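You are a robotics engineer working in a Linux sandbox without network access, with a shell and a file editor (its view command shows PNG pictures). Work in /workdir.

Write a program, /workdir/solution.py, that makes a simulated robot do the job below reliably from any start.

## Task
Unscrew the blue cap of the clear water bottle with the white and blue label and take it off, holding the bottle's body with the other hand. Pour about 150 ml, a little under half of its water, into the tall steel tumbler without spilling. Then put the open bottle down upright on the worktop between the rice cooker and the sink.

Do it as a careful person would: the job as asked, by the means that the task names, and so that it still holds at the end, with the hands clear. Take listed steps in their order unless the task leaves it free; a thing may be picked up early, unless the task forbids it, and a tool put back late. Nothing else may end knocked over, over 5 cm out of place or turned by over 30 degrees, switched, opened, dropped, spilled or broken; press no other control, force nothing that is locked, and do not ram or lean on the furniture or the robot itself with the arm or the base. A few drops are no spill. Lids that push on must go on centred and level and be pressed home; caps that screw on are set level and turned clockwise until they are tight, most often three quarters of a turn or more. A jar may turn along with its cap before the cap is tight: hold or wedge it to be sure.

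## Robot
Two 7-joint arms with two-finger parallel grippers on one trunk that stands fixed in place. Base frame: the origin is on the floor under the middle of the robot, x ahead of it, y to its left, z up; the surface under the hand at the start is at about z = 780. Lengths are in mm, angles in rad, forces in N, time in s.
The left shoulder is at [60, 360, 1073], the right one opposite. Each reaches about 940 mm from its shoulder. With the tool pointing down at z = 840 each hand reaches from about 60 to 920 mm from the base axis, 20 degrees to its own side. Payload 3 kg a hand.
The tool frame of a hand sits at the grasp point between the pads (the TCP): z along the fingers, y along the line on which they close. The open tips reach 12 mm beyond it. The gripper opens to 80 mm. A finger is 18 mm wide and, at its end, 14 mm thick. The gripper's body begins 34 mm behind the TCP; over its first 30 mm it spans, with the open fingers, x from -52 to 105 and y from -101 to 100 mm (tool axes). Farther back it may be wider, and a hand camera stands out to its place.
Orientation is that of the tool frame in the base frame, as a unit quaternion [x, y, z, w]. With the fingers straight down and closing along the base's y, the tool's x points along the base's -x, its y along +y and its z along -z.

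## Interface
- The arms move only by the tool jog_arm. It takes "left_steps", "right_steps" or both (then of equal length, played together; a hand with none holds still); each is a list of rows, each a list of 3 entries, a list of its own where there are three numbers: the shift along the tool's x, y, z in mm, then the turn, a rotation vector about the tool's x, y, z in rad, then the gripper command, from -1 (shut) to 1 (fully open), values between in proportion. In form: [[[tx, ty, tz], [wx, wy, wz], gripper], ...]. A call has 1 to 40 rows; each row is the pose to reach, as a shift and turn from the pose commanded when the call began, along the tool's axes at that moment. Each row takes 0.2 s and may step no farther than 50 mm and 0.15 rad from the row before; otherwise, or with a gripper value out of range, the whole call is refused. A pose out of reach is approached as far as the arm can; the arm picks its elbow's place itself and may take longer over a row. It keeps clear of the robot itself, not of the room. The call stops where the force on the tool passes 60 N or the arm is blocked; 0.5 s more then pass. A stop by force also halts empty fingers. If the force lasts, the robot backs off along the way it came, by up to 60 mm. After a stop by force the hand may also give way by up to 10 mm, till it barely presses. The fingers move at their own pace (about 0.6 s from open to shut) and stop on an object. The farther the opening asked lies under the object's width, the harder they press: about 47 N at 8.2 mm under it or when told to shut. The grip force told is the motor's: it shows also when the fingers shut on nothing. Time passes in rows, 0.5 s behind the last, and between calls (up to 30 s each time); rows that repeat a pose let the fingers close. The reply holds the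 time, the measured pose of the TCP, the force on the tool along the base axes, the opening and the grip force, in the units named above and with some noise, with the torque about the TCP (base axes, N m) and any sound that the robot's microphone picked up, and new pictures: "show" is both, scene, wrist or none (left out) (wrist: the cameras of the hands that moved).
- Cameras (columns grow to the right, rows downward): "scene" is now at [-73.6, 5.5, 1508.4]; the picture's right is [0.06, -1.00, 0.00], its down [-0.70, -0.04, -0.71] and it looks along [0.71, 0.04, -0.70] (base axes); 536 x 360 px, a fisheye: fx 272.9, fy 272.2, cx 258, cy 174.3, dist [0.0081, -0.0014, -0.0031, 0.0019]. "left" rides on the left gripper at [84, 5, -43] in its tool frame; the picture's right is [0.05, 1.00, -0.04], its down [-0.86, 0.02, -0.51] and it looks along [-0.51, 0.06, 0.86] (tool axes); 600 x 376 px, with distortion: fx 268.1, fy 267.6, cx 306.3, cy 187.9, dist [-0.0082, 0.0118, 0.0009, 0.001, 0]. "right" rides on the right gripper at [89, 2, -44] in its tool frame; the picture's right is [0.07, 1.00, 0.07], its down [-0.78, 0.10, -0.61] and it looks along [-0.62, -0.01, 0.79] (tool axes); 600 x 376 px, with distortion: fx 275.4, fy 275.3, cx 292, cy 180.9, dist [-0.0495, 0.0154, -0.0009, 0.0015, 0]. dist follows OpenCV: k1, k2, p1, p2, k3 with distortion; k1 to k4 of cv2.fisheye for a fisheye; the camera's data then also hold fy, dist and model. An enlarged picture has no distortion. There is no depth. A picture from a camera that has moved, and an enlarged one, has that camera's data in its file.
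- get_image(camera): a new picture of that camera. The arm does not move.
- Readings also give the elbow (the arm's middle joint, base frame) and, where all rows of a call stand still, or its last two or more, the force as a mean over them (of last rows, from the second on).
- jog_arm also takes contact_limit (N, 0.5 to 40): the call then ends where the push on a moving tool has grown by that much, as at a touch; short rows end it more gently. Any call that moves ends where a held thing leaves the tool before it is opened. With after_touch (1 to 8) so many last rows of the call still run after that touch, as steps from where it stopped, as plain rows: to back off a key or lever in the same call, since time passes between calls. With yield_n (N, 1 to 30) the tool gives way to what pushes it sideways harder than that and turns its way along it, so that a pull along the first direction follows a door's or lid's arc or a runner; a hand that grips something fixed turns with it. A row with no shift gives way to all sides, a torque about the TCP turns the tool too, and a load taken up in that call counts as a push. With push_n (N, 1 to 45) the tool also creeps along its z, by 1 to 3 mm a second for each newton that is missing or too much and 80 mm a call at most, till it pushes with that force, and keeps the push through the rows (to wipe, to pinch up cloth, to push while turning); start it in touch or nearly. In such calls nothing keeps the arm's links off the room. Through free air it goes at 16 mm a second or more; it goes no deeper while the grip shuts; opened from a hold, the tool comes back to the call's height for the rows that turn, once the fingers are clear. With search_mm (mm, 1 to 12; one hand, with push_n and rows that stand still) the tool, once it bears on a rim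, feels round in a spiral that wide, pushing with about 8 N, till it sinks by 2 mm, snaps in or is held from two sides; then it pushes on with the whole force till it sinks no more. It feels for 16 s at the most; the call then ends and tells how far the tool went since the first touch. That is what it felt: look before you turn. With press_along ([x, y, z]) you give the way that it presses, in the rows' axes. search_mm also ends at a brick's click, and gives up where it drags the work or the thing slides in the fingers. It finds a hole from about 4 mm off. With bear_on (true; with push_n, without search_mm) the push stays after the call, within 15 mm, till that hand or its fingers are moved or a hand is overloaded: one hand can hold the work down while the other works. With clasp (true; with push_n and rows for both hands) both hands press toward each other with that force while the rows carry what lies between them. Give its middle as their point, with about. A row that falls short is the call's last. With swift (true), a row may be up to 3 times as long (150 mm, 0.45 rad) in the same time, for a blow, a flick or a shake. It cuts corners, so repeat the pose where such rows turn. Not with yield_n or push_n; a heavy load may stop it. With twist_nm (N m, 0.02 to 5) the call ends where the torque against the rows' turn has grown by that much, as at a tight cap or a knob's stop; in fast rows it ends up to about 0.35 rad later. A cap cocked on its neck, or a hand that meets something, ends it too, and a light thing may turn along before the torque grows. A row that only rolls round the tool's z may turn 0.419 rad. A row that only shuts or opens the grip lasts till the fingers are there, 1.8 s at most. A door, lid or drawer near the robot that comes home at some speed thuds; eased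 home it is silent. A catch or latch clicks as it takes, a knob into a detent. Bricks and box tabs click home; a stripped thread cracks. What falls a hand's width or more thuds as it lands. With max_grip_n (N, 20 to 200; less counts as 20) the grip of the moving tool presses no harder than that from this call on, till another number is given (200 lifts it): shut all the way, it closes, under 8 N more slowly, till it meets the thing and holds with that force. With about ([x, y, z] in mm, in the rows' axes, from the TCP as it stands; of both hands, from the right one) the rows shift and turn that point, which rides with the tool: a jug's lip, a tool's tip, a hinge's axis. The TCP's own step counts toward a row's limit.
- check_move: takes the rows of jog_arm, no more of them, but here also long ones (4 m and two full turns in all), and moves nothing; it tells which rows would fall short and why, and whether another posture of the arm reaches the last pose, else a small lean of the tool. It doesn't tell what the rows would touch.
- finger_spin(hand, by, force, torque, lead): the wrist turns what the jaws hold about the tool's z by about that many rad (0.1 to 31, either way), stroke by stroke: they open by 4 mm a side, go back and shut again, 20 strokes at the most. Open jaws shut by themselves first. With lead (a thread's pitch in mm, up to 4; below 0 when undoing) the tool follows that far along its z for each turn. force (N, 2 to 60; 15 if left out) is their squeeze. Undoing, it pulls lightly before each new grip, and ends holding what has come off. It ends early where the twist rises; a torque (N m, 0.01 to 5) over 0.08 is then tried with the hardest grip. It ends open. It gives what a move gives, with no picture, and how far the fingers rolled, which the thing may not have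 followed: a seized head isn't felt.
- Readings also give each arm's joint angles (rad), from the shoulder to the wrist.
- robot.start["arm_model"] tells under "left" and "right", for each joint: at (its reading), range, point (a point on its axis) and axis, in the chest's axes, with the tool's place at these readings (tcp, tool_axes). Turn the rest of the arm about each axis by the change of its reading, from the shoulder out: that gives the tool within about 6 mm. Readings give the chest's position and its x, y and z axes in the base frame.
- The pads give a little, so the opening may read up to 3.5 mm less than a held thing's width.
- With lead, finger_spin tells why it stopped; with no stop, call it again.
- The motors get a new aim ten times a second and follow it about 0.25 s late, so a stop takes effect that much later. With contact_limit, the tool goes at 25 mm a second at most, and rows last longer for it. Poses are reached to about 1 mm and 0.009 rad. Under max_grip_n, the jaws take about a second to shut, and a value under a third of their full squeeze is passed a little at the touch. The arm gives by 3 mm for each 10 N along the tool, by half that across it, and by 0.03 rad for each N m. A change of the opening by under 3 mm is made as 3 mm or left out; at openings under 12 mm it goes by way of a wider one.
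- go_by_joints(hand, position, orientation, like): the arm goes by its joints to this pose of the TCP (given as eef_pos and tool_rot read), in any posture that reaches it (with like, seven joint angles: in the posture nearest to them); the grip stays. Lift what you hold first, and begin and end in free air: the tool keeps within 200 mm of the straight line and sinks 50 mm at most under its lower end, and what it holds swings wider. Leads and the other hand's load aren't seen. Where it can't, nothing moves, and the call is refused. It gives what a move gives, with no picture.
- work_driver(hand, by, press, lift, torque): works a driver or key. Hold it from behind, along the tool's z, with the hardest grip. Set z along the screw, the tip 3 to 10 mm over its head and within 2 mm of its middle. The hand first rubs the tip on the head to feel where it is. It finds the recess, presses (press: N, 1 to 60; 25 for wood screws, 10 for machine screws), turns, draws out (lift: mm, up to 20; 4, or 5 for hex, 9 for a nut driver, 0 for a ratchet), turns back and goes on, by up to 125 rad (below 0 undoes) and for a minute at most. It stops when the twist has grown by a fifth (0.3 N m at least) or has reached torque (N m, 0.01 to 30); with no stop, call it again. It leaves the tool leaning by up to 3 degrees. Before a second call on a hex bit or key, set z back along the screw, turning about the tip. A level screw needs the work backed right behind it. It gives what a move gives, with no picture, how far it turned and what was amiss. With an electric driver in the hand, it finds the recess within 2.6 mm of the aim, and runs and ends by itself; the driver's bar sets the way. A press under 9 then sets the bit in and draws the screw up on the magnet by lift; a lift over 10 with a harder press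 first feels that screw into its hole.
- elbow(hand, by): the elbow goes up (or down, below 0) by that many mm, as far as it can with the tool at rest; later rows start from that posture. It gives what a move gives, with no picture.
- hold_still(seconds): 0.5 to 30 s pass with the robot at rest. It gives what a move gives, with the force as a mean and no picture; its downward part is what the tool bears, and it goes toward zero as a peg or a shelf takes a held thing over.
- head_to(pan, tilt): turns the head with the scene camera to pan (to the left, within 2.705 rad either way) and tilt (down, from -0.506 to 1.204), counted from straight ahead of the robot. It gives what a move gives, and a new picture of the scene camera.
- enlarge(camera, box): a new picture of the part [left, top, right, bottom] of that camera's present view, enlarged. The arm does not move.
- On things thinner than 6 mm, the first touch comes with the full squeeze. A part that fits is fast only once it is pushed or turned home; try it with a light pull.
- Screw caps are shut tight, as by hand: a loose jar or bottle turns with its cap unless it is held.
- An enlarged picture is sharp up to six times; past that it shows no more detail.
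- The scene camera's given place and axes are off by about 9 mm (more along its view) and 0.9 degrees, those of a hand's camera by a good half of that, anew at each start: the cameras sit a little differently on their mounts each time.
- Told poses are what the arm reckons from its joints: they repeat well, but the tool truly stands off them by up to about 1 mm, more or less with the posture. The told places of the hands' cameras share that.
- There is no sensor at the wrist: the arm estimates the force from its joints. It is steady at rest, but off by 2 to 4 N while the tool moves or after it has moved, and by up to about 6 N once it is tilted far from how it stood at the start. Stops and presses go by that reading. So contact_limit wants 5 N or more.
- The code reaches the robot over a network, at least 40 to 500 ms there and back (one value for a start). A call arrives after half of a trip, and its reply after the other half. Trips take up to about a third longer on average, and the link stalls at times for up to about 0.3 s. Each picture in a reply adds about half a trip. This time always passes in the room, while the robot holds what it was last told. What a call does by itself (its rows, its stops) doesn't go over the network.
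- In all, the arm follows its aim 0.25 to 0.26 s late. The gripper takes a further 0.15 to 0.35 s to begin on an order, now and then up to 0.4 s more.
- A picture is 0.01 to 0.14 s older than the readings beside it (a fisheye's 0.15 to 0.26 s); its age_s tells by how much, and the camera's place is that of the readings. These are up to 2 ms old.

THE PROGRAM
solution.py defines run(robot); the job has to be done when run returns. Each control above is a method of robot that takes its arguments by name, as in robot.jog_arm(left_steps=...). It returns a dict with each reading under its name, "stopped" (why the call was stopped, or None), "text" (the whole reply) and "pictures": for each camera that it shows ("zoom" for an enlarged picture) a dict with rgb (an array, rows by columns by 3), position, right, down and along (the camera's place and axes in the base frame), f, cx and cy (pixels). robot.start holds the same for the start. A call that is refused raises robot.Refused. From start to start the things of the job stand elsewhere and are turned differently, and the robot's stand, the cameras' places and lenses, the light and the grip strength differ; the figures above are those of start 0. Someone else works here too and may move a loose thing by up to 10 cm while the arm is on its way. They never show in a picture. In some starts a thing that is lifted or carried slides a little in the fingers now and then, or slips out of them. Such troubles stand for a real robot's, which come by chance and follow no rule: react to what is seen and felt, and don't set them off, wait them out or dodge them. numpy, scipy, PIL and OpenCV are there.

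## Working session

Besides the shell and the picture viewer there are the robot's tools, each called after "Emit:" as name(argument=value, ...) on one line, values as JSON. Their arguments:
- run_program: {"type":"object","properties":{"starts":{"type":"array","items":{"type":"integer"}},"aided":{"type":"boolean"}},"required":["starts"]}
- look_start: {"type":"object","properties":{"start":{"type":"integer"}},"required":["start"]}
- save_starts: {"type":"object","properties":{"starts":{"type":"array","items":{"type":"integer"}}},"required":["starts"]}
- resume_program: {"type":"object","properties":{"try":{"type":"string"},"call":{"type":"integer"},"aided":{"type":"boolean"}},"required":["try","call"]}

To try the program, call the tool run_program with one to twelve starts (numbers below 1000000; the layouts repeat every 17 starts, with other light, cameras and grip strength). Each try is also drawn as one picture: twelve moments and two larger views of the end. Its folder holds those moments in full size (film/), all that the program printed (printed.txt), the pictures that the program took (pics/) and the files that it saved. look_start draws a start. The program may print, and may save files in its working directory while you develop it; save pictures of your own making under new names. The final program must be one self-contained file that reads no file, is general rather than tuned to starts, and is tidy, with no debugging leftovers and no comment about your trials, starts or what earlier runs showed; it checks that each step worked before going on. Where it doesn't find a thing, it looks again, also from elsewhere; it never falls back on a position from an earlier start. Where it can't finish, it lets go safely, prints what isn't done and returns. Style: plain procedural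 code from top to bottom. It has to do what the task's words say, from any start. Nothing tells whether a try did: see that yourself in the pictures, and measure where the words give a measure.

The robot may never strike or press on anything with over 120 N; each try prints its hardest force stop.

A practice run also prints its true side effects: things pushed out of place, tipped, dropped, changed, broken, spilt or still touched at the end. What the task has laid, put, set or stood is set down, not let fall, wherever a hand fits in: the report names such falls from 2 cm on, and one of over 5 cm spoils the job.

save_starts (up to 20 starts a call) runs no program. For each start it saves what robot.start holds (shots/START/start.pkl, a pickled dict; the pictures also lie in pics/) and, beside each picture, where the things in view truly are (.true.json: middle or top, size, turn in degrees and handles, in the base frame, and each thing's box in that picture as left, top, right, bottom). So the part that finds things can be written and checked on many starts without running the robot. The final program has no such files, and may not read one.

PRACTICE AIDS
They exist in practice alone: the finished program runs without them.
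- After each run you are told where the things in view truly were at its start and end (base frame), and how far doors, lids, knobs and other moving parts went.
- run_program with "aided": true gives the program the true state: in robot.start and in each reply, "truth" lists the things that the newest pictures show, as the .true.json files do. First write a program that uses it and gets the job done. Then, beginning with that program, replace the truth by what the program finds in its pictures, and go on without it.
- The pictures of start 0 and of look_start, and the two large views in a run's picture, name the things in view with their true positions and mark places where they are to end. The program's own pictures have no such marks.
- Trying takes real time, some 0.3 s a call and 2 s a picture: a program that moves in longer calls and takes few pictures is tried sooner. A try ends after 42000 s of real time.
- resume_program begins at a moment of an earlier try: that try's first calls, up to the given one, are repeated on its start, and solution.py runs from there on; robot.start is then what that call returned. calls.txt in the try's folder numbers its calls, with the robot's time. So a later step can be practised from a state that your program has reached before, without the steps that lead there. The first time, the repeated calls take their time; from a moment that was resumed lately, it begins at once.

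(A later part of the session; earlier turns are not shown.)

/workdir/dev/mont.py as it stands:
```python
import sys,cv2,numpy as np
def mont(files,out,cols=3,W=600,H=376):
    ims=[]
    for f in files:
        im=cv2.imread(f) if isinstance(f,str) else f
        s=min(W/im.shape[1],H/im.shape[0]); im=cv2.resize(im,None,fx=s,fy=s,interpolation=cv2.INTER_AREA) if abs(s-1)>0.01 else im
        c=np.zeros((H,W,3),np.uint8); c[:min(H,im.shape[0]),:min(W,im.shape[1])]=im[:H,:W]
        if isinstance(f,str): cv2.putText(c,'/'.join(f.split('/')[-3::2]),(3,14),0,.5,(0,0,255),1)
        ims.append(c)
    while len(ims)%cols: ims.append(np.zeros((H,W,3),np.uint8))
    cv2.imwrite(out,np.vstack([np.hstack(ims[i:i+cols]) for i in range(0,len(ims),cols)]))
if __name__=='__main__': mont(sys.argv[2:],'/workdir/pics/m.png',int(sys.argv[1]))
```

Emit:
run_program(starts=[105,103], aided=true)

```text
start 105: the program ran to its end; ended at 92 s after 86 calls; force stops 0; side effects: none; picture: runs/010_start105/film.png
truly, at the start (base frame, mm): water bottle middle [768.0, -89.0, 874.0], turned 34.0 degrees; steel tumbler middle [898.0, 68.0, 865.0], turned 32.0 degrees; back worktop top [803.0, 234.0, 770.0], turned -89.0 degrees; water bottle cap middle [768.0, -89.0, 974.0], turned 34.0 degrees
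truly, at the end (base frame, mm): water bottle middle [741.0, 236.0, 874.0], turned 77.0 degrees; steel tumbler middle [898.0, 68.0, 865.0], turned 32.0 degrees; back worktop top [803.0, 234.0, 770.0], turned -89.0 degrees; water bottle cap middle [679.0, -308.0, 778.0], turned -49.0 degrees
truly, parts that move: sink cupboard right door turns from 0 (shut) to 100 (open) degrees: 0 at the start, 0 to 0 on the way, 0 at the end; rice cooker cook lever slides from 0 (shut) to 16 (open) mm: -0 at the start, -0 to -0 on the way, -0 at the end
.3 75.3 76.8 78.2 78.7 79.2 79.7 80.2 80.7 81.2 81.7 82.2 82.7 83.2 83.7 84.2 84.7 85.2 85.7 86.2 86.7 87.2 87.7 88.2 88.7 89.2 89.7 89.7 89.7 89.7 89.7 86.5 83.3 80.1 76.9 73.7 70.5 67.3]
#74 jog_arm left rows 5 t=77.9 real 4 [774.1, 188.6, 1010.0] q [ 0.82  0.55 -0.53  1.8  -1.67  0.72 -1.62] F [-2.3, 2.1, -2.8] w 59.5 34.0 
      TRUTH water bottle [788.0, 177.0, 1025.0] tilt 50 yaw 45.0
#75 jog_arm left rows 2 t=78.8 real 2 [775.3, 186.6, 1007.4] q [ 0.82  0.56 -0.53  1.79 -1.64  0.73 -1.67] F [-1.6, 1.5, -3.0] w 59.5 33.6 
      TRUTH water bottle [790.0, 175.0, 1021.0] tilt 51 yaw 45.0
#76 jog_arm left rows 12 t=81.8 real 7 [750.7, 215.3, 1063.1] q [ 0.88  0.39 -0.58  1.99 -2.09  0.85 -0.55] F [-2.5, 2.6, -5.9] w 59.5 34.1 
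      TRUTH water bottle [753.0, 217.0, 1087.0] tilt 2 yaw 45.0
      TRUTH water bottle [753.0, 217.0, 1086.0] tilt 2 yaw 45.0
   water_line [ 11.6   8.3 119.7] 0.01 [  1.2   3.8 130.1] 0.053
   gauge [-81.6   0.3   7.3] swivel 1.1 level 129.7 poured 150
   look right tumbler guess [-1. -6.  1.] fit [-7.9 -9.8  3.7]
         -> err [-2.9 -3.8  0.9] sd [1.4 1.3 1.6]
   choose stand the bottle down [150.    0.5   0.6] ease 0.50 best 0.50
#80 jog_arm left rows 9 t=84.7 real 5 [749.7, 227.2, 861.7] q [ 0.82  0.84 -0.48  1.89 -2.11  1.04 -0.19] F [-2.5, 2.2, -3.9] w 59.5 34.3 
      TRUTH water bottle [751.0, 228.0, 886.0] tilt 2 yaw 45.0
      TRUTH rice cooker cook lever [888.0, 634.0, 869.0] tilt None yaw None
#81 jog_arm left rows 10 t=86.8 real 5 [749.6, 226.4, 851.1] q [ 0.81  0.87 -0.47  1.87 -2.1   1.04 -0.18] F [-0.7, 3.2, -6.4] w 59.5 33.3 ["stopped in row 8 (left hand): the force on the tool changed by as much as was asked; the commanded pose now lies on the row's line, as far along as the tool got"]
      TRUTH water bottle [751.0, 227.0, 875.0] tilt 1 yaw 45.0
#82 jog_arm left rows 2 t=88.1 real 3 [749.6, 226.5, 850.8] q [ 0.81  0.87 -0.47  1.87 -2.1   1.04 -0.18] F [-0.2, 3.2, -3.5] w 79.9 0.1 
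      TRUTH water bottle [750.0, 237.0, 875.0] tilt 1 yaw 50.0
#83 jog_arm left rows 5 t=89.7 real 3 [688.8, 199.1, 851.1] q [ 0.91  0.77 -0.45  2.05 -2.06  1.12 -0.17] F [-1.8, 3.6, -1.1] w 79.9 0.0 
      TRUTH water bottle [741.0, 236.0, 874.0] tilt 0 yaw 77.0
#84 jog_arm left rows 6 t=91.5 real 3 [634.5, 175.2, 1030.9] q [ 1.04  0.21 -0.5   2.32 -2.03  1.15 -0.52] F [-3.2, 0.2, -1.9] w 79.9 0.0 
   look left ring guess [1. 2. 1.] fit [ 9.4  4.6 -8.2]
         -> err [ 5.3  1.3 -1.8] sd [2.4 1.7 1.7]
standing True poured 150.0

start 103: the program crashed; ended at 21 s after 33 calls; force stops 0; side effects: none; picture: runs/010_start103/film.png
truly, at the start (base frame, mm): water bottle middle [530.0, 468.0, 878.0], turned 75.0 degrees; steel tumbler middle [612.0, 816.0, 869.0], turned 159.0 degrees; back worktop top [348.0, 723.0, 774.0], turned -46.0 degrees; water bottle cap middle [530.0, 468.0, 978.0], turned 75.0 degrees
truly, at the end (base frame, mm): water bottle middle [530.0, 468.0, 878.0], turned 75.0 degrees; steel tumbler middle [612.0, 816.0, 869.0], turned 159.0 degrees; back worktop top [348.0, 723.0, 774.0], turned -46.0 degrees; water bottle cap middle [530.0, 468.0, 978.0], turned 75.0 degrees
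p [530.0, 468.0, 978.0] tilt 0 yaw 75.0
   look scene cap guess [-22.  -2.   6.] fit [  8.3  10.8 -19.4]
         -> err [-0.1  5.4 -1.5] sd [18.4 16.  10.1]
   look scene tumbler guess [10. 10. -2.] fit [-18.5 -17.8  18.2]
         -> err [-15.7 -16.6   3.3] sd [15.9 16.1  9.5]
   look left cap guess [-1.  4.  3.] fit [-1.7  3.1  3.9]
         -> err [-5.4  1.4  5.5] sd [6.6 4.5 6.3]
   look left tumbler guess [ -1. -12.   6.] fit [-11.3  -7.6  13.2]
         -> err [-9.1 -6.1  9.5] sd [6.  6.  4.9]
   look right cap not seen
   look right tumbler not seen
#16 jog_arm left rows 3 t=5.4 real 2 [320.1, 438.5, 1257.5] q [-0.39 -0.87  0.06  2.33  0.04  1.68  0.45] F [-0.5, 0.2, -0.9] w 79.9 0.0 
#18 jog_arm left rows 5 t=7.3 real 2 [320.0, 438.2, 1257.9] q [ 0.12 -0.91 -0.23  2.32 -0.18  1.71 -0.85] F [-0.5, 0.6, -0.1] w 79.9 0.0 
#20 jog_arm left rows 3 t=8.8 real 2 [320.3, 438.5, 1256.9] q [-0.14 -0.88 -0.09  2.33 -0.07  1.68 -0.2 ] F [-0.9, 0.7, -0.3] w 79.9 0.1 
#22 jog_arm right rows 3 t=10.3 real 2 [483.8, 35.3, 1246.9] q [ 0.67  0.07  0.08  1.52 -0.01  1.54  1.56] F [0.2, -0.9, 0.2] w 79.9 0.2 
#24 jog_arm right rows 5 t=12.3 real 2 [483.9, 35.1, 1247.0] q [ 0.61  0.07  0.14  1.52 -0.01  1.54 -0.04] F [1.1, -1.9, -1.8] w 79.9 0.2 
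#26 jog_arm right rows 3 t=13.8 real 2 [483.9, 35.2, 1246.8] q [ 0.63  0.07  0.13  1.53 -0.01  1.54  0.76] F [1.8, -0.5, 0.8] w 79.9 0.1 
#28 head_to left rows 0 t=15.8 real 3 [320.3, 438.2, 1257.4] q [-0.14 -0.88 -0.09  2.33 -0.07  1.68 -0.2 ] F [-0.4, 0.4, 0.0] w 79.9 0.0 
#30 head_to left rows 0 t=17.8 real 3 [320.3, 438.2, 1257.4] q [-0.14 -0.88 -0.09  2.33 -0.07  1.68 -0.2 ] F [-0.4, 0.3, 0.0] w 79.9 0.0 
#32 head_to left rows 0 t=20.2 real 3 [320.3, 438.2, 1257.4] q [-0.14 -0.88 -0.09  2.33 -0.07  1.68 -0.2 ] F [-0.4, 0.3, -0.1] w 79.9 0.1 
Traceback (most recent call last):
  File "solution.py", line 1028, in run
    _run(Spy(robot))
    ~~~~^^^^^^^^^^^^
  File "solution.py", line 979, in run
    survey(job)
    ~~~~~~^^^^^
  File "solution.py", line 672, in survey
    cooker = search(job, "rice cooker", lambda camera: cooker_middle(picture(job, camera), job.edge, sink))
  File "solution.py", line 631, in search
    raise Failed(f"the {name} was not found")
<run_path>.Failed: the rice cooker was not found
```

```bash
cd /workdir; cut -c1-230 runs/010_start105/printed.txt | head -170; ls runs/010_start103/pics/*.png; python3 dev/mont.py 3 $(ls runs/010_start103/pics/*.png | tail -12 | sed -n '1p;2p;4p;5p;10p;11p')
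```

```text
      TRUTH water bottle [768.0, -89.0, 874.0] tilt 0 yaw 34.0
      TRUTH steel tumbler [898.0, 68.0, 865.0] tilt 0 yaw 32.0
      TRUTH water bottle cap [768.0, -89.0, 974.0] tilt 0 yaw 34.0
   look scene cap guess [ 16. -21.  10.] fit [ 22.5 -21.2   5.9]
         -> err [ 20.7 -20.9   8.8] sd [22.2 15.2 10.1]
   look scene tumbler guess [ 24. -22.   9.] fit [-13.2 -22.1  27. ]
         -> err [ -9.  -22.9  13.8] sd [14.6 16.   9.5]
   look left cap guess [-35.  34.  14.] fit [-6.2  1.4 -8.6]
         -> err [-7.5  1.  -1.5] sd [6.8 8.  6.1]
   look left tumbler guess [-11.  29.  -1.] fit None
   look left tumbler guess [ -99. -113.   -1.] fit None
   look left tumbler not seen
   look right cap guess [-10.  -9.  -2.] fit [ 2.5  1.7 -4.9]
         -> err [-3.  -0.7 -2.1] sd [4.3 4.  4.2]
   look right tumbler guess [-13. -12.  -2.] fit [-9.2 -8.3  2.8]
         -> err [-7.4 -5.  -0.4] sd [5.  4.7 3.9]
#17 jog_arm right rows 7 t=4.4 real 3 [744.2, -97.6, 1091.3] q [ 0.22  0.64  0.22  1.11 -0.13  1.41 -0.45] F [-0.4, -1.4, 0.3] w 79.9 0.0 
   look right cap guess [-5.  3. -1.] fit [-0.7  0.9 -3.2]
         -> err [-3.3  0.9 -0.9] sd [2.5 2.4 3.5]
   look right tumbler not seen
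#21 jog_arm right rows 5 t=6.3 real 2 [744.7, -98.4, 1092.0] q [ 0.36  0.62  0.01  1.12 -0.01  1.4   0.91] F [-0.4, -0.6, 1.0] w 79.9 0.1 
   look right cap guess [ 1.  3. -1.] fit [ 0.8  3.7 -4.2]
         -> err [-0.3  1.5 -2.2] sd [1.1 1.3 3.3]
   look right tumbler not seen
#25 jog_arm right rows 6 t=8.4 real 2 [744.9, -98.1, 1092.1] q [ 0.18  0.64  0.29  1.11 -0.17  1.41 -0.93] F [-0.7, -0.3, -0.6] w 79.9 0.0 
   look right cap guess [-4.  8. -2.] fit [-0.7  1.6 -4. ]
         -> err [-0.2  1.  -2.5] sd [0.9 0.9 3.2]
   look right tumbler guess [ -1. -14.  -2.] fit [-4.  -7.1  0.7]
         -> err [-2.5 -3.7 -1.4] sd [2.  2.1 3.2]
   choose watch [  0.4 110. ] ease 0.50 best 0.50
#30 jog_arm right rows 8 t=11.1 real 3 [705.8, -380.9, 1170.4] q [-0.34  0.26  0.24  1.52  0.27  1.35 -1.53] F [-2.1, -0.4, -1.2] w 79.9 0.1 
      TRUTH dish cloth [675.0, -538.0, 765.0] tilt None yaw None
   swing_in [0.75 0.5 ] 0.5 0.5 [ 0.94  1.19 -0.35  1.17 -1.81  0.95 -0.62]
#31 go_by_joints left rows 0 t=14.3 real 4 [620.2, -115.5, 1118.6] q [ 1.21  0.44 -0.36  1.77 -1.76  1.09 -0.87] F [-0.4, 1.6, 0.0] w 79.9 0.0 
   look right cap guess [-2. -7. -2.] fit [ 1.5  6.1 -7.2]
         -> err [-0.   0.9 -2.5] sd [0.8 0.9 3.1]
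   look left cap guess [14.  1. -3.] fit [ 8.3  0.  -3.6]
         -> err [0.2 0.6 0.1] sd [0.8 0.8 2. ]
   look right tumbler guess [-10.  -7.   1.] fit [ -3.9 -11.9   3.1]
         -> err [-2.  -3.3  0.5] sd [1.8 1.8 2.1]
   look left tumbler guess [-8. -7.  0.] fit [-5.5 -4.2  4. ]
         -> err [-2.3 -2.8  0.9] sd [1.6 1.4 1.8]
   choose grip the bottle [0.] ease 0.50 best 0.50
#40 jog_arm left rows 6 t=17.1 real 2 [684.7, -104.3, 969.8] q [ 1.09  0.79 -0.35  1.59 -1.82  1.03 -0.66] F [-1.6, -0.2, -0.3] w 79.9 0.0 
   look left cap guess [-12.   1.   0.] fit [ 6.6  1.  -4.6]
         -> err [0.2 0.6 0. ] sd [0.8 0.8 1.7]
#43 jog_arm left rows 4 t=18.7 real 2 [694.5, -101.5, 851.0] q [ 1.05  1.05 -0.32  1.43 -1.83  1.06 -0.55] F [-3.2, 2.5, -1.4] w 79.9 0.0 
   look right cap guess [-4. -3.  0.] fit [ 1.2  6.4 -4.1]
         -> err [ 0.3  0.5 -0.1] sd [0.8 0.8 1.7]
#46 jog_arm left rows 5 t=20.5 real 2 [765.5, -89.0, 849.8] q [ 0.93  1.19 -0.33  1.18 -1.82  0.96 -0.63] F [-5.2, 1.4, -2.1] w 79.9 0.0 
   water_line [  9.2   1.2 123.7] 0.008 [  4.4   0.3 129.9] 0.062
#48 jog_arm left rows 2 t=22.4 real 3 [765.6, -89.3, 850.0] q [ 0.93  1.19 -0.33  1.17 -1.83  0.96 -0.63] F [-4.8, 1.2, 0.4] w 59.5 34.5 
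      TRUTH water bottle [768.0, -88.0, 874.0] tilt 0 yaw 33.0
      TRUTH water bottle cap [768.0, -88.0, 974.0] tilt 0 yaw 33.0
   water_line [ 11.3   1.5 123.3] 0.008 [  6.    1.1 129.7] 0.061
   held [-0.  -0.3  8.9] [-80.   -0.1   8.8] level 129.7 ml 360
#50 jog_arm right rows 9 t=25.0 real 6 [775.9, -89.3, 1056.3] q [ 0.24  0.82  0.24  0.89 -0.18  1.44 -0.83] F [-0.5, -1.3, -0.3] w 79.9 0.2 
      TRUTH water bottle cap [768.0, -87.0, 974.0] tilt 0 yaw 33.0
      TRUTH water bottle cap [768.0, -88.0, 974.0] tilt 0 yaw 33.0
   look right cap guess [-4.  8.  0.] fit [ 0.3  3.3 -3.5]
         -> err [ 0.9  1.6 -0.7] sd [1.2 1.6 1.7]
#53 jog_arm right rows 6 t=27.0 real 4 [775.2, -88.4, 1056.1] q [ 0.37  0.81 -0.02  0.9   0.01  1.44  0.9 ] F [-1.5, -1.1, 0.7] w 79.9 0.1 
   look right cap guess [ 1.  2. -1.] fit [ 1.1 -1.2 -2.5]
         -> err [ 0.1  0.6 -0.3] sd [0.8 0.8 1.5]
#56 jog_arm right rows 5 t=28.8 real 3 [768.0, -87.7, 981.0] q [ 0.38  0.78 -0.01  1.13  0.01  1.23  0.89] F [-1.9, -1.0, 0.3] w 52.1 0.0 
#57 finger_spin right rows 0 t=53.6 real 58 [767.9, -86.6, 990.6] q [ 0.    0.87  0.63  1.09 -0.48  1.31 -3.27] F [-0.8, -0.5, -0.8] w 31.9 25.0 ['fingers rolled: -7.505', 'strokes: 3', 'stopped: it has come off its thread and is 
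      TRUTH water bottle cap [768.0, -88.0, 983.0] tilt 0 yaw 103.0
#58 jog_arm right rows 6 t=55.4 real 4 [767.7, -86.6, 1065.5] q [ 0.04  0.85  0.63  0.92 -0.46  1.49 -3.3 ] F [0.0, -1.3, 0.3] w 31.9 26.5 
      TRUTH water bottle cap [767.0, -87.0, 1058.0] tilt 0 yaw 103.0
#59 jog_arm right rows 10 t=58.1 real 8 [767.8, -86.9, 1066.2] q [ 0.28  0.78  0.16  0.93 -0.11  1.44 -0.13] F [-0.2, -0.8, 0.1] w 31.7 25.7 
      TRUTH water bottle cap [768.0, -88.0, 1055.0] tilt 1 yaw -88.0
   choose set the cap down [-0.17  0.   -1.2 ] ease 0.50 best 0.50
#60 jog_arm right rows 12 t=61.1 real 9 [681.4, -308.3, 794.8] q [-0.08  0.65  0.16  1.92 -0.17  0.59 -1.09] F [-0.2, -0.1, 0.2] w 31.7 23.6 
      TRUTH water bottle cap [682.0, -309.0, 784.0] tilt 0 yaw -48.0
#61 jog_arm right rows 10 t=62.6 real 5 [681.1, -308.5, 789.6] q [-0.08  0.66  0.16  1.91 -0.17  0.58 -1.08] F [-1.7, 0.3, 0.9] w 31.7 24.8 ["stopped in row 5 (right hand): the force on the tool changed by as much as was asked; th
      TRUTH water bottle cap [681.0, -309.0, 778.0] tilt 0 yaw -49.0
      TRUTH sink cupboard right door [643.0, -450.0, 367.0] tilt None yaw None
#62 jog_arm right rows 2 t=64.0 real 3 [681.1, -308.4, 789.5] q [-0.07  0.66  0.15  1.91 -0.18  0.58 -1.07] F [-1.5, -0.2, 1.0] w 51.6 0.1 
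      TRUTH water bottle cap [679.0, -308.0, 778.0] tilt 0 yaw -49.0
#63 jog_arm right rows 6 t=65.8 real 3 [680.8, -309.0, 965.1] q [-0.13  0.34  0.22  1.91 -0.09  0.9  -1.14] F [-0.4, -1.4, -1.1] w 51.6 0.1 
   choose watch [  0.4 250. ] ease 0.50 best 0.50
#64 jog_arm right rows 6 t=68.3 real 5 [590.7, -322.5, 1169.6] q [-0.23 -0.25  0.18  2.18  0.5   0.99 -1.18] F [-1.9, -1.9, 1.0] w 79.7 0.1 
   look right tumbler guess [-2. -3.  1.] fit [ -7.9 -10.3   3.8]
         -> err [-2.1 -3.1  0.7] sd [1.5 1.3 1.6]
   choose pour [0.75 1.25] ease 0.50 best 0.50
#67 jog_arm left rows 19 t=73.0 real 8 [751.9, 212.6, 1061.4] q [ 0.88  0.4  -0.57  1.98 -2.1   0.89 -0.54] F [-2.3, 2.0, -5.8] w 60.0 36.5 
      TRUTH water bottle [755.0, 213.0, 1084.0] tilt 3 yaw 46.0
      TRUTH soup pot lid [1062.0, 372.0, 895.0] tilt 0 yaw -31.0
      TRUTH soup pot [1062.0, 372.0, 823.0] tilt 0 yaw -31.0
   water_line [  8.7   0.3 119.7] 0.002 [  0.   -3.6 127.7] 0.051
   gauge [-82.    3.2  11.3] swivel -1.7 level 129.7 poured 0
      TRUTH water bottle [754.0, 213.0, 1084.0] tilt 3 yaw 46.0
      TRUTH water bottle [755.0, 213.0, 1084.0] tilt 3 yaw 46.0
   look right tumbler guess [ -6. -11.   1.] fit [ -7.9 -10.1   4. ]
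         -> err [-2.4 -3.3  0.8] sd [1.4 1.3 1.6]
#71 jog_arm left rows 10 t=76.0 real 5 [775.9, 187.0, 1005.4] q [ 0.82  0.56 -0.53  1.79 -1.65  0.73 -1.66] F [-3.8, 3.1, -3.3] w 59.5 33.9 
      TRUTH water bottle [791.0, 175.0, 1020.0] tilt 51 yaw 45.0
      TRUTH water bottle [790.0, 175.0, 1020.0] tilt 51 yaw 45.0
      TRUTH water bottle [791.0, 175.0, 1020.0] tilt 51 yaw 45.0
   look right tumbler guess [-2. -3.  1.] fit [-7.4 -9.7  3.4]
         -> err [-2.7 -3.5  0.8] sd [1.4 1.3 1.6]
   tilts [71.3 73.3 75.3 76.8 78.2 78.7 79.2 79.7 80.2 80.7 81.2 81.7 82.2 82.7 83.2 83.7 84.2 84.7 85.2 85.7 86.2 86.7 87.2 87.7 88.2 88.7 89.2 89.7 89.7 89.7 89.7 89.7 86.5 83.3 80.1 76.9 73.7 70.5 67.3]
#74 jog_arm left rows 5 t=77.9 real 4 [774.1, 188.6, 1010.0] q [ 0.82  0.55 -0.53  1.8  -1.67  0.72 -1.62] F [-2.3, 2.1, -2.8] w 59.5 34.0 
      TRUTH water bottle [788.0, 177.0, 1025.0] tilt 50 yaw 45.0
#75 jog_arm left rows 2 t=78.8 real 2 [775.3, 186.6, 1007.4] q [ 0.82  0.56 -0.53  1.79 -1.64  0.73 -1.67] F [-1.6, 1.5, -3.0] w 59.5 33.6 
      TRUTH water bottle [790.0, 175.0, 1021.0] tilt 51 yaw 45.0
#76 jog_arm left rows 12 t=81.8 real 7 [750.7, 215.3, 1063.1] q [ 0.88  0.39 -0.58  1.99 -2.09  0.85 -0.55] F [-2.5, 2.6, -5.9] w 59.5 34.1 
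      TRUTH water bottle [753.0, 217.0, 1087.0] tilt 2 yaw 45.0
      TRUTH water bottle [753.0, 217.0, 1086.0] tilt 2 yaw 45.0
   water_line [ 11.6   8.3 119.7] 0.01 [  1.2   3.8 130.1] 0.053
   gauge [-81.6   0.3   7.3] swivel 1.1 level 129.7 poured 150
   look right tumbler guess [-1. -6.  1.] fit [-7.9 -9.8  3.7]
         -> err [-2.9 -3.8  0.9] sd [1.4 1.3 1.6]
   choose stand the bottle down [150.    0.5   0.6] ease 0.50 best 0.50
#80 jog_arm left rows 9 t=84.7 real 5 [749.7, 227.2, 861.7] q [ 0.82  0.84 -0.48  1.89 -2.11  1.04 -0.19] F [-2.5, 2.2, -3.9] w 59.5 34.3 
      TRUTH water bottle [751.0, 228.0, 886.0] tilt 2 yaw 45.0
      TRUTH rice cooker cook lever [888.0, 634.0, 869.0] tilt None yaw None
#81 jog_arm left rows 10 t=86.8 real 5 [749.6, 226.4, 851.1] q [ 0.81  0.87 -0.47  1.87 -2.1   1.04 -0.18] F [-0.7, 3.2, -6.4] w 59.5 33.3 ["stopped in row 8 (left hand): the force on the tool changed by as much as was asked; the 
      TRUTH water bottle [751.0, 227.0, 875.0] tilt 1 yaw 45.0
#82 jog_arm left rows 2 t=88.1 real 3 [749.6, 226.5, 850.8] q [ 0.81  0.87 -0.47  1.87 -2.1   1.04 -0.18] F [-0.2, 3.2, -3.5] w 79.9 0.1 
      TRUTH water bottle [750.0, 237.0, 875.0] tilt 1 yaw 50.0
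#83 jog_arm left rows 5 t=89.7 real 3 [688.8, 199.1, 851.1] q [ 0.91  0.77 -0.45  2.05 -2.06  1.12 -0.17] F [-1.8, 3.6, -1.1] w 79.9 0.0 
      TRUTH water bottle [741.0, 236.0, 874.0] tilt 0 yaw 77.0
#84 jog_arm left rows 6 t=91.5 real 3 [634.5, 175.2, 1030.9] q [ 1.04  0.21 -0.5   2.32 -2.03  1.15 -0.52] F [-3.2, 0.2, -1.9] w 79.9 0.0 
   look left ring guess [1. 2. 1.] fit [ 9.4  4.6 -8.2]
         -> err [ 5.3  1.3 -1.8] sd [2.4 1.7 1.7]
standing True poured 150.0
runs/010_start103/pics/000_left.png
runs/010_start103/pics/000_right.png
runs/010_start103/pics/000_scene.png
runs/010_start103/pics/001_scene.png
runs/010_start103/pics/002_zoom.png
runs/010_start103/pics/003_scene.png
runs/010_start103/pics/004_zoom.png
runs/010_start103/pics/005_left.png
runs/010_start103/pics/006_zoom.png
runs/010_start103/pics/007_left.png
runs/010_start103/pics/008_zoom.png
runs/010_start103/pics/009_right.png
runs/010_start103/pics/010_right.png
runs/010_start103/pics/011_scene.png
runs/010_start103/pics/012_scene.png
runs/010_start103/pics/013_scene.png
runs/010_start103/pics/014_left.png
runs/010_start103/pics/015_right.png
runs/010_start103/pics/017_left.png
runs/010_start103/pics/019_left.png
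runs/010_start103/pics/022_left.png
runs/010_start103/pics/024_right.png
runs/010_start103/pics/026_right.png
runs/010_start103/pics/028_right.png
runs/010_start103/pics/030_scene.png
runs/010_start103/pics/031_scene.png
runs/010_start103/pics/032_scene.png
runs/010_start103/pics/033_scene.png
runs/010_start103/pics/034_scene.png
runs/010_start103/pics/035_scene.png
```

View /workdir/pics/m.png

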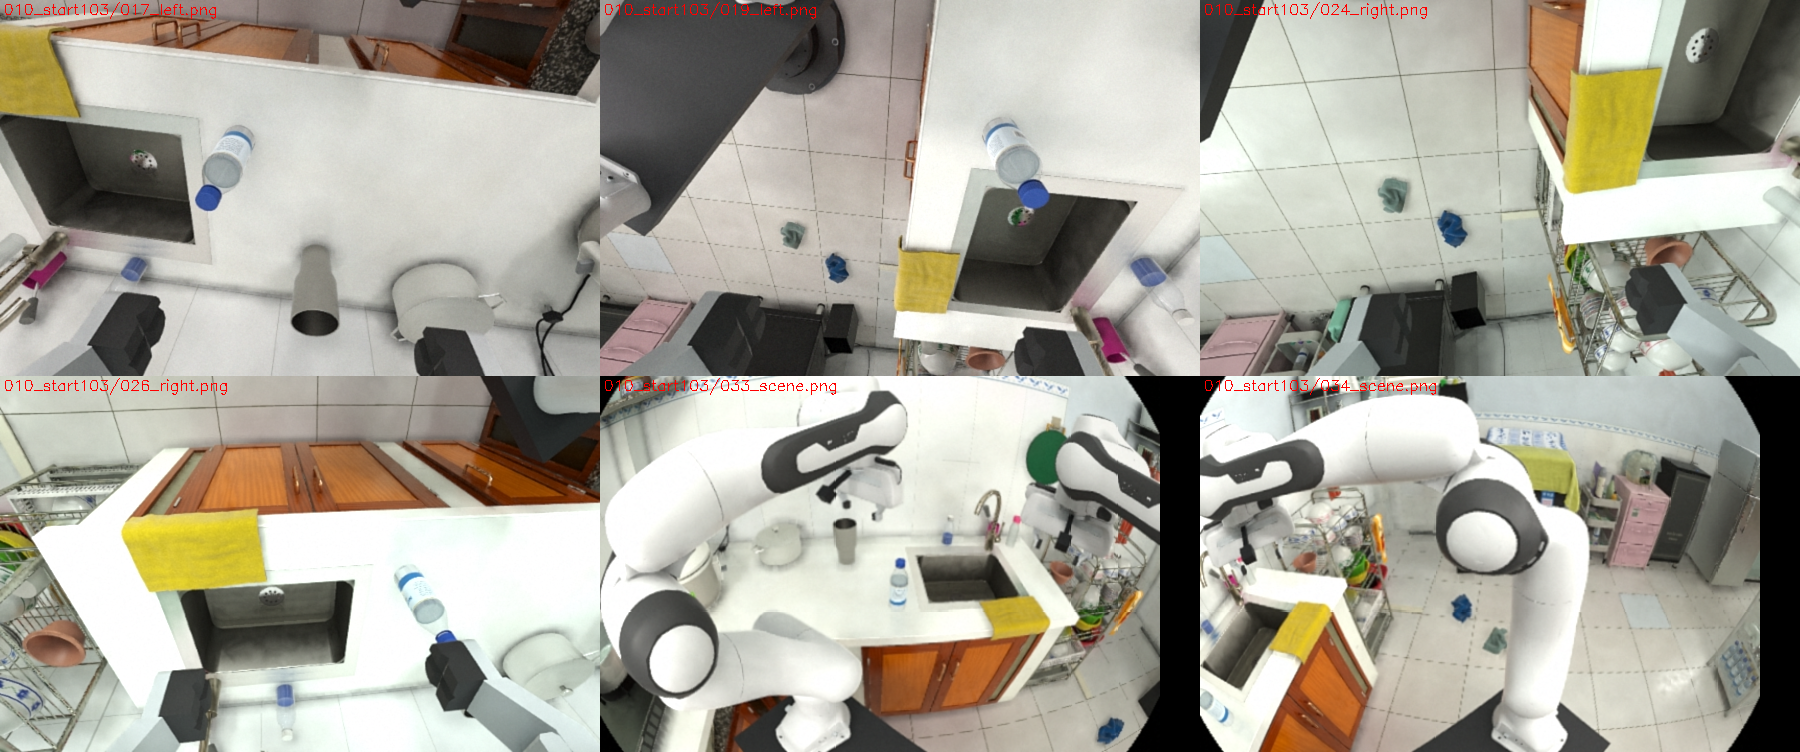

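```bash
cd /workdir; ls; ls runs | tail; wc -l src/*.py; cat src/a_head.py src/b_vision.py
```

```text
dev
frames.py
keep
pics
runs
shots
solution.py
src
start0
summ.py
003_start0
004_start0
005_start0
006_start0
007_start0
010_start103
010_start105
  126 src/a_head.py
  170 src/b_vision.py
   81 src/c_water.py
  163 src/d_arms.py
  107 src/e_look.py
  343 src/f_job.py
  990 total
"""Unscrew the water bottle, pour about 150 ml into the steel tumbler and stand the bottle down.

One hand (the holder) grips the bottle's body from the side. The other (the helper) takes the cap
off, sets it down and then watches the tumbler. Lengths are in mm, volumes in ml.
"""
from contextlib import suppress
from types import SimpleNamespace

import cv2
import numpy as np
from scipy.ndimage import gaussian_filter1d, map_coordinates
from scipy.optimize import brentq, least_squares, minimize
from scipy.spatial.transform import Rotation

# The bottle, with heights counted from its foot: (height, outer radius), and what sits on it.
BOTTLE = np.array([(0, 25), (5, 29.5), (12, 31), (138, 31), (148, 29.5), (157, 25.5), (167, 21.3),
                   (176, 17.2), (183, 13.5), (208, 13.5)])
MOUTH, NECK_R, WALL = 208.0, 13.5, 1.0
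CAP_TOP, CAP_H = 212.0, 16.0
RIM, RIM_R = 190.0, 49.0

# Outlines as circles (radius, height above the thing's top).
OUTLINES = {"cap": [(15.8, 0), (16.4, -1), (16.4, -16), (16.2, -19), (16.2, -21)],
            "ring": [(16.2, -19), (16.2, -22)],
            "tumbler": [(46.3, 0)]}

RANGE_ERROR = {"cap": 0.025, "ring": 0.025, "tumbler": 0.012}
ORANGE_LINE = 119.0

# The stream, in ml/s: FLOW_GAIN * (the surface's height above the lip + FLOW_HEAD) ** FLOW_POWER.
FLOW_GAIN, FLOW_HEAD, FLOW_POWER = 0.00275, 4.2, 3.45

# The lip's way to the tumbler: (tilt in degrees, distance short of its middle, height above its rim).
LIP_PATH = np.array([(0, 190, 228), (25, 125, 190), (50, 62, 112), (62, 34, 64), (70, 21, 35), (75, 16, 23), (88, 16, 14)])

# Balls that cover a hand: (x, y, z in tool axes, radius).
HAND_BALLS = np.array([(0, -75, -68, 42), (0, 0, -68, 42), (0, 75, -68, 42), (88, 0, -48, 28),
                       (0, 0, -140, 50), (0, 0, -230, 50)])
ELBOW_INWARD = (0.9, -0.4, 1.5, -1.9, 1.0, -0.4)
STRAIGHT_ELBOW = 0.45
DOWN_REACH = 765.0
FRONT_STRIP, FREE_DEPTH, BACK_ROW_HEIGHT = 60.0, 370.0, 130.0
SINK_HALF, COOKER_HALF = 260.0, 70.0
BOTTLE_GRIP_N = 40

POUR_ML, POUR_SLACK = 150.0, 20.0
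WORKTOP_GUESS = 780.0
GRIP_HEIGHT = 80.0
ROW_S = 0.2
UP = np.array([0.0, 0.0, 1.0])
UPRIGHT = np.eye(3)
OUTWARD = {"left": 1, "right": -1}

# What the filter estimates: how each camera sits off its told place, and the tops of the two things.
SLOT = {"scene": slice(0, 6), "left": slice(6, 12), "right": slice(12, 18),
        "cap": slice(18, 21), "ring": slice(18, 21), "tumbler": slice(21, 24)}


class Failed(Exception):
    """A step could not be done."""


class NoWay(Failed):
    """No rehearsed route was good enough, so nothing moved."""


class Slipped(Exception):
    """What a hand held has left its fingers."""


# ---------------------------------------------------------------- geometry

def level_dir(angle):
    return np.array([np.cos(angle), np.sin(angle), 0.0])


def bearing(vector):
    return np.arctan2(vector[1], vector[0])


def turn(rotvec):
    return Rotation.from_rotvec(rotvec).as_matrix()


def rotvec(matrix):
    return Rotation.from_matrix(matrix).as_rotvec()


def skew(v):
    return np.array([[0, -v[2], v[1]], [v[2], 0, -v[0]], [-v[1], v[0], 0]])


def at_height(point, z):
    return np.array([point[0], point[1], z])


def apart(a, b):
    """Distance as seen from above."""
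    return np.linalg.norm((a - b)[..., :2], axis=-1)


def grid(*axes):
    return np.stack(np.meshgrid(*axes, indexing="ij"), -1).reshape(-1, len(axes)).astype(float)


def circle(radius, height, count):
    return np.array([radius * level_dir(a) + height * UP for a in np.arange(count) * 2 * np.pi / count])


def sideways(heading):
    """Tool axes with the fingers level along the heading and the camera on top."""
    z = level_dir(heading)
    return np.stack([UP, np.cross(z, UP), z], 1)


def downward(heading):
    """Tool axes with the fingers down and the camera looking toward the heading."""
    x = -level_dir(heading)
    return np.stack([x, np.cross(-UP, x), -UP], 1)


def tipped(heading, angle):
    """The turn that tips what is upright toward the heading."""
    return turn(np.cross(UP, level_dir(heading)) * angle)


# ---------------------------------------------------------------- pictures

def camera_axes(pic):
    return np.stack([pic["right"], pic["down"], pic["along"]], 1)


def with_pose(pic, position, axes):
    return dict(pic, position=position, right=axes[:, 0], down=axes[:, 1], along=axes[:, 2])


def project(pic, points):
    x, y, z = np.moveaxis((points - pic["position"]) @ camera_axes(pic), -1, 0)
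    k = pic.get("dist")
    if pic.get("model") == "fisheye":
        r = np.hypot(x, y) + 1e-9
        angle = np.arctan2(r, z)
        gain = angle * np.polyval([k[3], k[2], k[1], k[0], 1], angle ** 2) / r
        a, b = x * gain, y * gain
    else:
        a, b = x / np.maximum(z, 1e-3), y / np.maximum(z, 1e-3)
        if k is not None:
            a, b = np.clip(a, -3, 3), np.clip(b, -3, 3)
            r2 = np.minimum(a * a + b * b, 2.5)
            gain = np.polyval([k[4], k[1], k[0], 1], r2)
            a, b = (a * gain + 2 * k[2] * a * b + k[3] * (r2 + 2 * a * a),
                    b * gain + 2 * k[3] * a * b + k[2] * (r2 + 2 * b * b))
    return np.stack([pic["cx"] + pic["f"] * a, pic["cy"] + pic.get("fy", pic["f"]) * b], -1)


def sample(image, uv):
    """Values at pixel places, NaN outside the picture."""
    return map_coordinates(image, [uv[..., 1], uv[..., 0]], order=1, cval=np.nan)


def shades(pic):
    """Lightness and a few hues, with the picture's pale parts taken as white."""
    rgb = cv2.GaussianBlur(np.asarray(pic["rgb"], np.float32), (0, 0), 0.6)
    flat = rgb[::3, ::3].reshape(-1, 3)
    paleness = flat.min(1)
    white = np.median(flat[paleness >= np.percentile(paleness, 65)], axis=0)
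    r, g, b = np.moveaxis(rgb / np.maximum(white, 1), -1, 0)
    return {"light": (r + g + b) / 3,
            "blue": (b - r) / (b + r + 0.12),
            "wood": (r - g) / (r + g + 0.12),
            "green": (g - np.maximum(b, 0.9 * r)) / (g + b + 0.12)}


def probe(pic, image, places, offsets):
    """Values round each place, at offsets (to the side, toward the camera, up)."""
    toward = (pic["position"] - places) * [1, 1, 0]
    toward /= np.linalg.norm(toward, axis=1, keepdims=True) + 1e-9
    frames = np.stack([np.cross(UP, toward), toward, np.broadcast_to(UP, toward.shape)], 1)
    return sample(image, project(pic, places[:, None] + np.array(offsets, float) @ frames))


def likeness(pic, thing, tops, whole=False):
    """How well the picture shows the thing with its top at each place; whole: label and all."""
    shade = shades(pic)
    if thing == "cap":
        inner = probe(pic, shade["blue"], tops, [(0, 0, -8), (9, 0, -8), (-9, 0, -8), (0, -8, -3), (0, 8, -13)])
        outer = probe(pic, shade["blue"], tops, [(25, 0, -8), (-25, 0, -8), (0, -23, 9), (18, -18, 5), (-18, -18, 5)])
        score = (inner.min(1) + inner.mean(1)) / 2 - np.maximum(outer.max(1), 0)
        if whole:
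            band = probe(pic, shade["blue"], tops, [(0, 31, -168), (18, 25, -168), (-18, 25, -168)])
            label = probe(pic, shade["blue"], tops, [(0, 31, -112), (18, 25, -112), (-18, 25, -112)])
            score = np.minimum(score, 2.5 * (band.mean(1) - label.mean(1)))
    elif thing == "ring":
        inner = probe(pic, shade["blue"], tops, circle(15, -20.5, 12))
        outer = probe(pic, shade["blue"], tops, np.vstack([circle(27, -20.5, 8), [(0, 0, -20.5)]]))
        score = 1.5 * (inner.mean(1) - np.maximum(outer.max(1), 0))
    else:
        inner = probe(pic, shade["light"], tops, [(0, 0, 0), (36, 0, 0), (-36, 0, 0), (0, 32, 0), (0, -32, 0),
                                                  (25, 23, 0), (-25, 23, 0), (25, -23, 0), (-25, -23, 0)])
        outer = probe(pic, shade["light"], tops, [(60, 0, 0), (-60, 0, 0), (0, -62, 3), (44, -44, 2), (-44, -44, 2)])
        body = probe(pic, shade["light"], tops, [(0, 49, -16), (30, 39, -18), (-30, 39, -18), (0, 48, -60),
                                                 (25, 40, -90), (-25, 40, -90), (0, 37, -150)])
        dark = np.sort(inner, 1)[:, -3:].mean(1)
        around = np.minimum(np.median(outer, 1), body.min(1))
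        score = (around - dark) / (around + dark + 0.2) - 1.5 * np.maximum(np.sort(body, 1)[:, -2] - 0.85, 0)
    return np.nan_to_num(score, nan=-1)


def spot(pic, thing, near, reach, whole=False):
    """The likeliest places of the thing's top within reach of a point at its height, best first."""
    steps = np.arange(-reach, reach + 1, 2 if reach < 300 else 6)
    tops = near + grid(steps, steps, [0])
    tops = tops[np.isfinite(sample(np.zeros(pic["rgb"].shape[:2]), project(pic, tops)))]
    if not len(tops):
        return []
    score = likeness(pic, thing, tops, whole)
    found = []
    while len(found) < 3 and score.max() > (0.18 if thing == "cap" else 0.1):
        found.append(tops[score.argmax()])
        score[apart(tops, found[-1]) < 70] = -1
    return found


def fit_outline(pic, thing, top, lean):
    """The top's place at which the thing's outline lies on the picture's edges, or None."""
    shade = shades(pic)
    image = -0.5 * np.log(shade["light"] + 0.15) if thing == "tumbler" else np.maximum(shade["blue"], 0)
    model = np.vstack([circle(r, z, 72) for r, z in OUTLINES[thing]]) @ lean.T
    for window in (9, 4, 1.5):
        px = pic["f"] / ((top - pic["position"]) @ pic["along"])
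        uv = project(pic, top + model)
        hull = cv2.convexHull(uv.astype(np.float32), returnPoints=False)[:, 0]
        uv = uv[hull]
        normal = (np.roll(uv, -1, 0) - np.roll(uv, 1, 0))[:, ::-1] * [1, -1]
        normal /= np.linalg.norm(normal, axis=1, keepdims=True) + 1e-9
        normal *= np.sign(((uv - uv.mean(0)) * normal).sum(1, keepdims=True))
        steps = np.arange(-window * px - 2, window * px + 2, 0.25)
        across = sample(image, uv[:, None] + steps[:, None] * normal[:, None])
        fall = np.nan_to_num(-gaussian_filter1d(across, 5, axis=1, order=1, mode="nearest"))
        edge = uv + steps[fall.argmax(1), None] * normal
        clear = fall.max(1) > 0.004

        def miss(place):
            return ((project(pic, place + model[hull]) - edge) * normal).sum(1)[clear] / px

        if clear.mean() < 0.7:
            return None
        top = least_squares(miss, top, loss="cauchy", f_scale=window / 8).x
    return top if (np.abs(miss(top)) < 0.5 + 0.6 / px).sum() > 0.72 * len(hull) else None


def front_edge(pic, foot):
    """The worktop's frame, from the top of the wooden doors under its slab.

    Its origin is on the front edge next to the bottle's foot, x toward the wall, y to the left.
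    """
    wood = np.clip(shades(pic)["wood"] / 0.2, 0, 1)
    along = np.arange(-400, 401, 20)
    best = (0, 0, 0)
    for headings in (np.arange(-90, 91, 2.0), np.arange(-2, 2.1, 0.25)):
        for heading in np.radians(headings) + best[1]:
            depths = np.arange(-420, 11, 3)
            points = foot + grid(depths, along, [-45]) @ turn(UP * heading).T
            rows = np.nan_to_num(sample(wood, project(pic, points))).reshape(len(depths), -1).mean(1)
            step = -gaussian_filter1d(rows, 3, order=1, mode="nearest") * 7.5
            best = max(best, (step.max(), heading, depths[step.argmax()]))
    if best[0] < 0.25:
        return None
    return foot + level_dir(best[1]) * best[2], turn(UP * best[1])


def sink_middle(pic, edge):
    """Where along the front edge the dark basin lies, with pale worktop on both sides, or None."""
    origin, axes = edge
    along, depths = np.arange(-1200, 1201, 10), np.arange(190, 441, 25)
    light = sample(shades(pic)["light"], project(pic, origin + grid(depths, along, [0]) @ axes.T))
    light = light.reshape(len(depths), -1)
    basin = np.convolve((light < 0.66).mean(0), np.ones(37) / 37, "same")
    pale = np.convolve((light > 0.66).mean(0), np.ones(5) / 5, "same")
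    score = basin + np.minimum(np.roll(pale, 25), np.roll(pale, -25)) / 2
    best = np.argmax(score - np.abs(along) / 1500)
    return along[best] if score[best] > 1.05 else None


def cooker_middle(pic, edge, sink):
    """Where along the front edge the rice cooker's green label lies, or None."""
    origin, axes = edge
    places = grid(np.arange(0, 351, 10), -np.sign(sink) * np.arange(250, 1301, 10), [95])
    shade = shades(pic)
    points = origin + places @ axes.T
    label = probe(pic, shade["green"], points, grid([-14, 0, 14], [0], [-9, 9]))
    around = probe(pic, shade["green"], points, [(75, 0, 0), (-75, 0, 0), (0, 0, 70), (0, 0, -70)])
    score = np.nan_to_num(label.mean(1) - np.nan_to_num(around).max(1), nan=-1)
    return places[score.argmax(), 1] if score.max() > 0.1 else None
```

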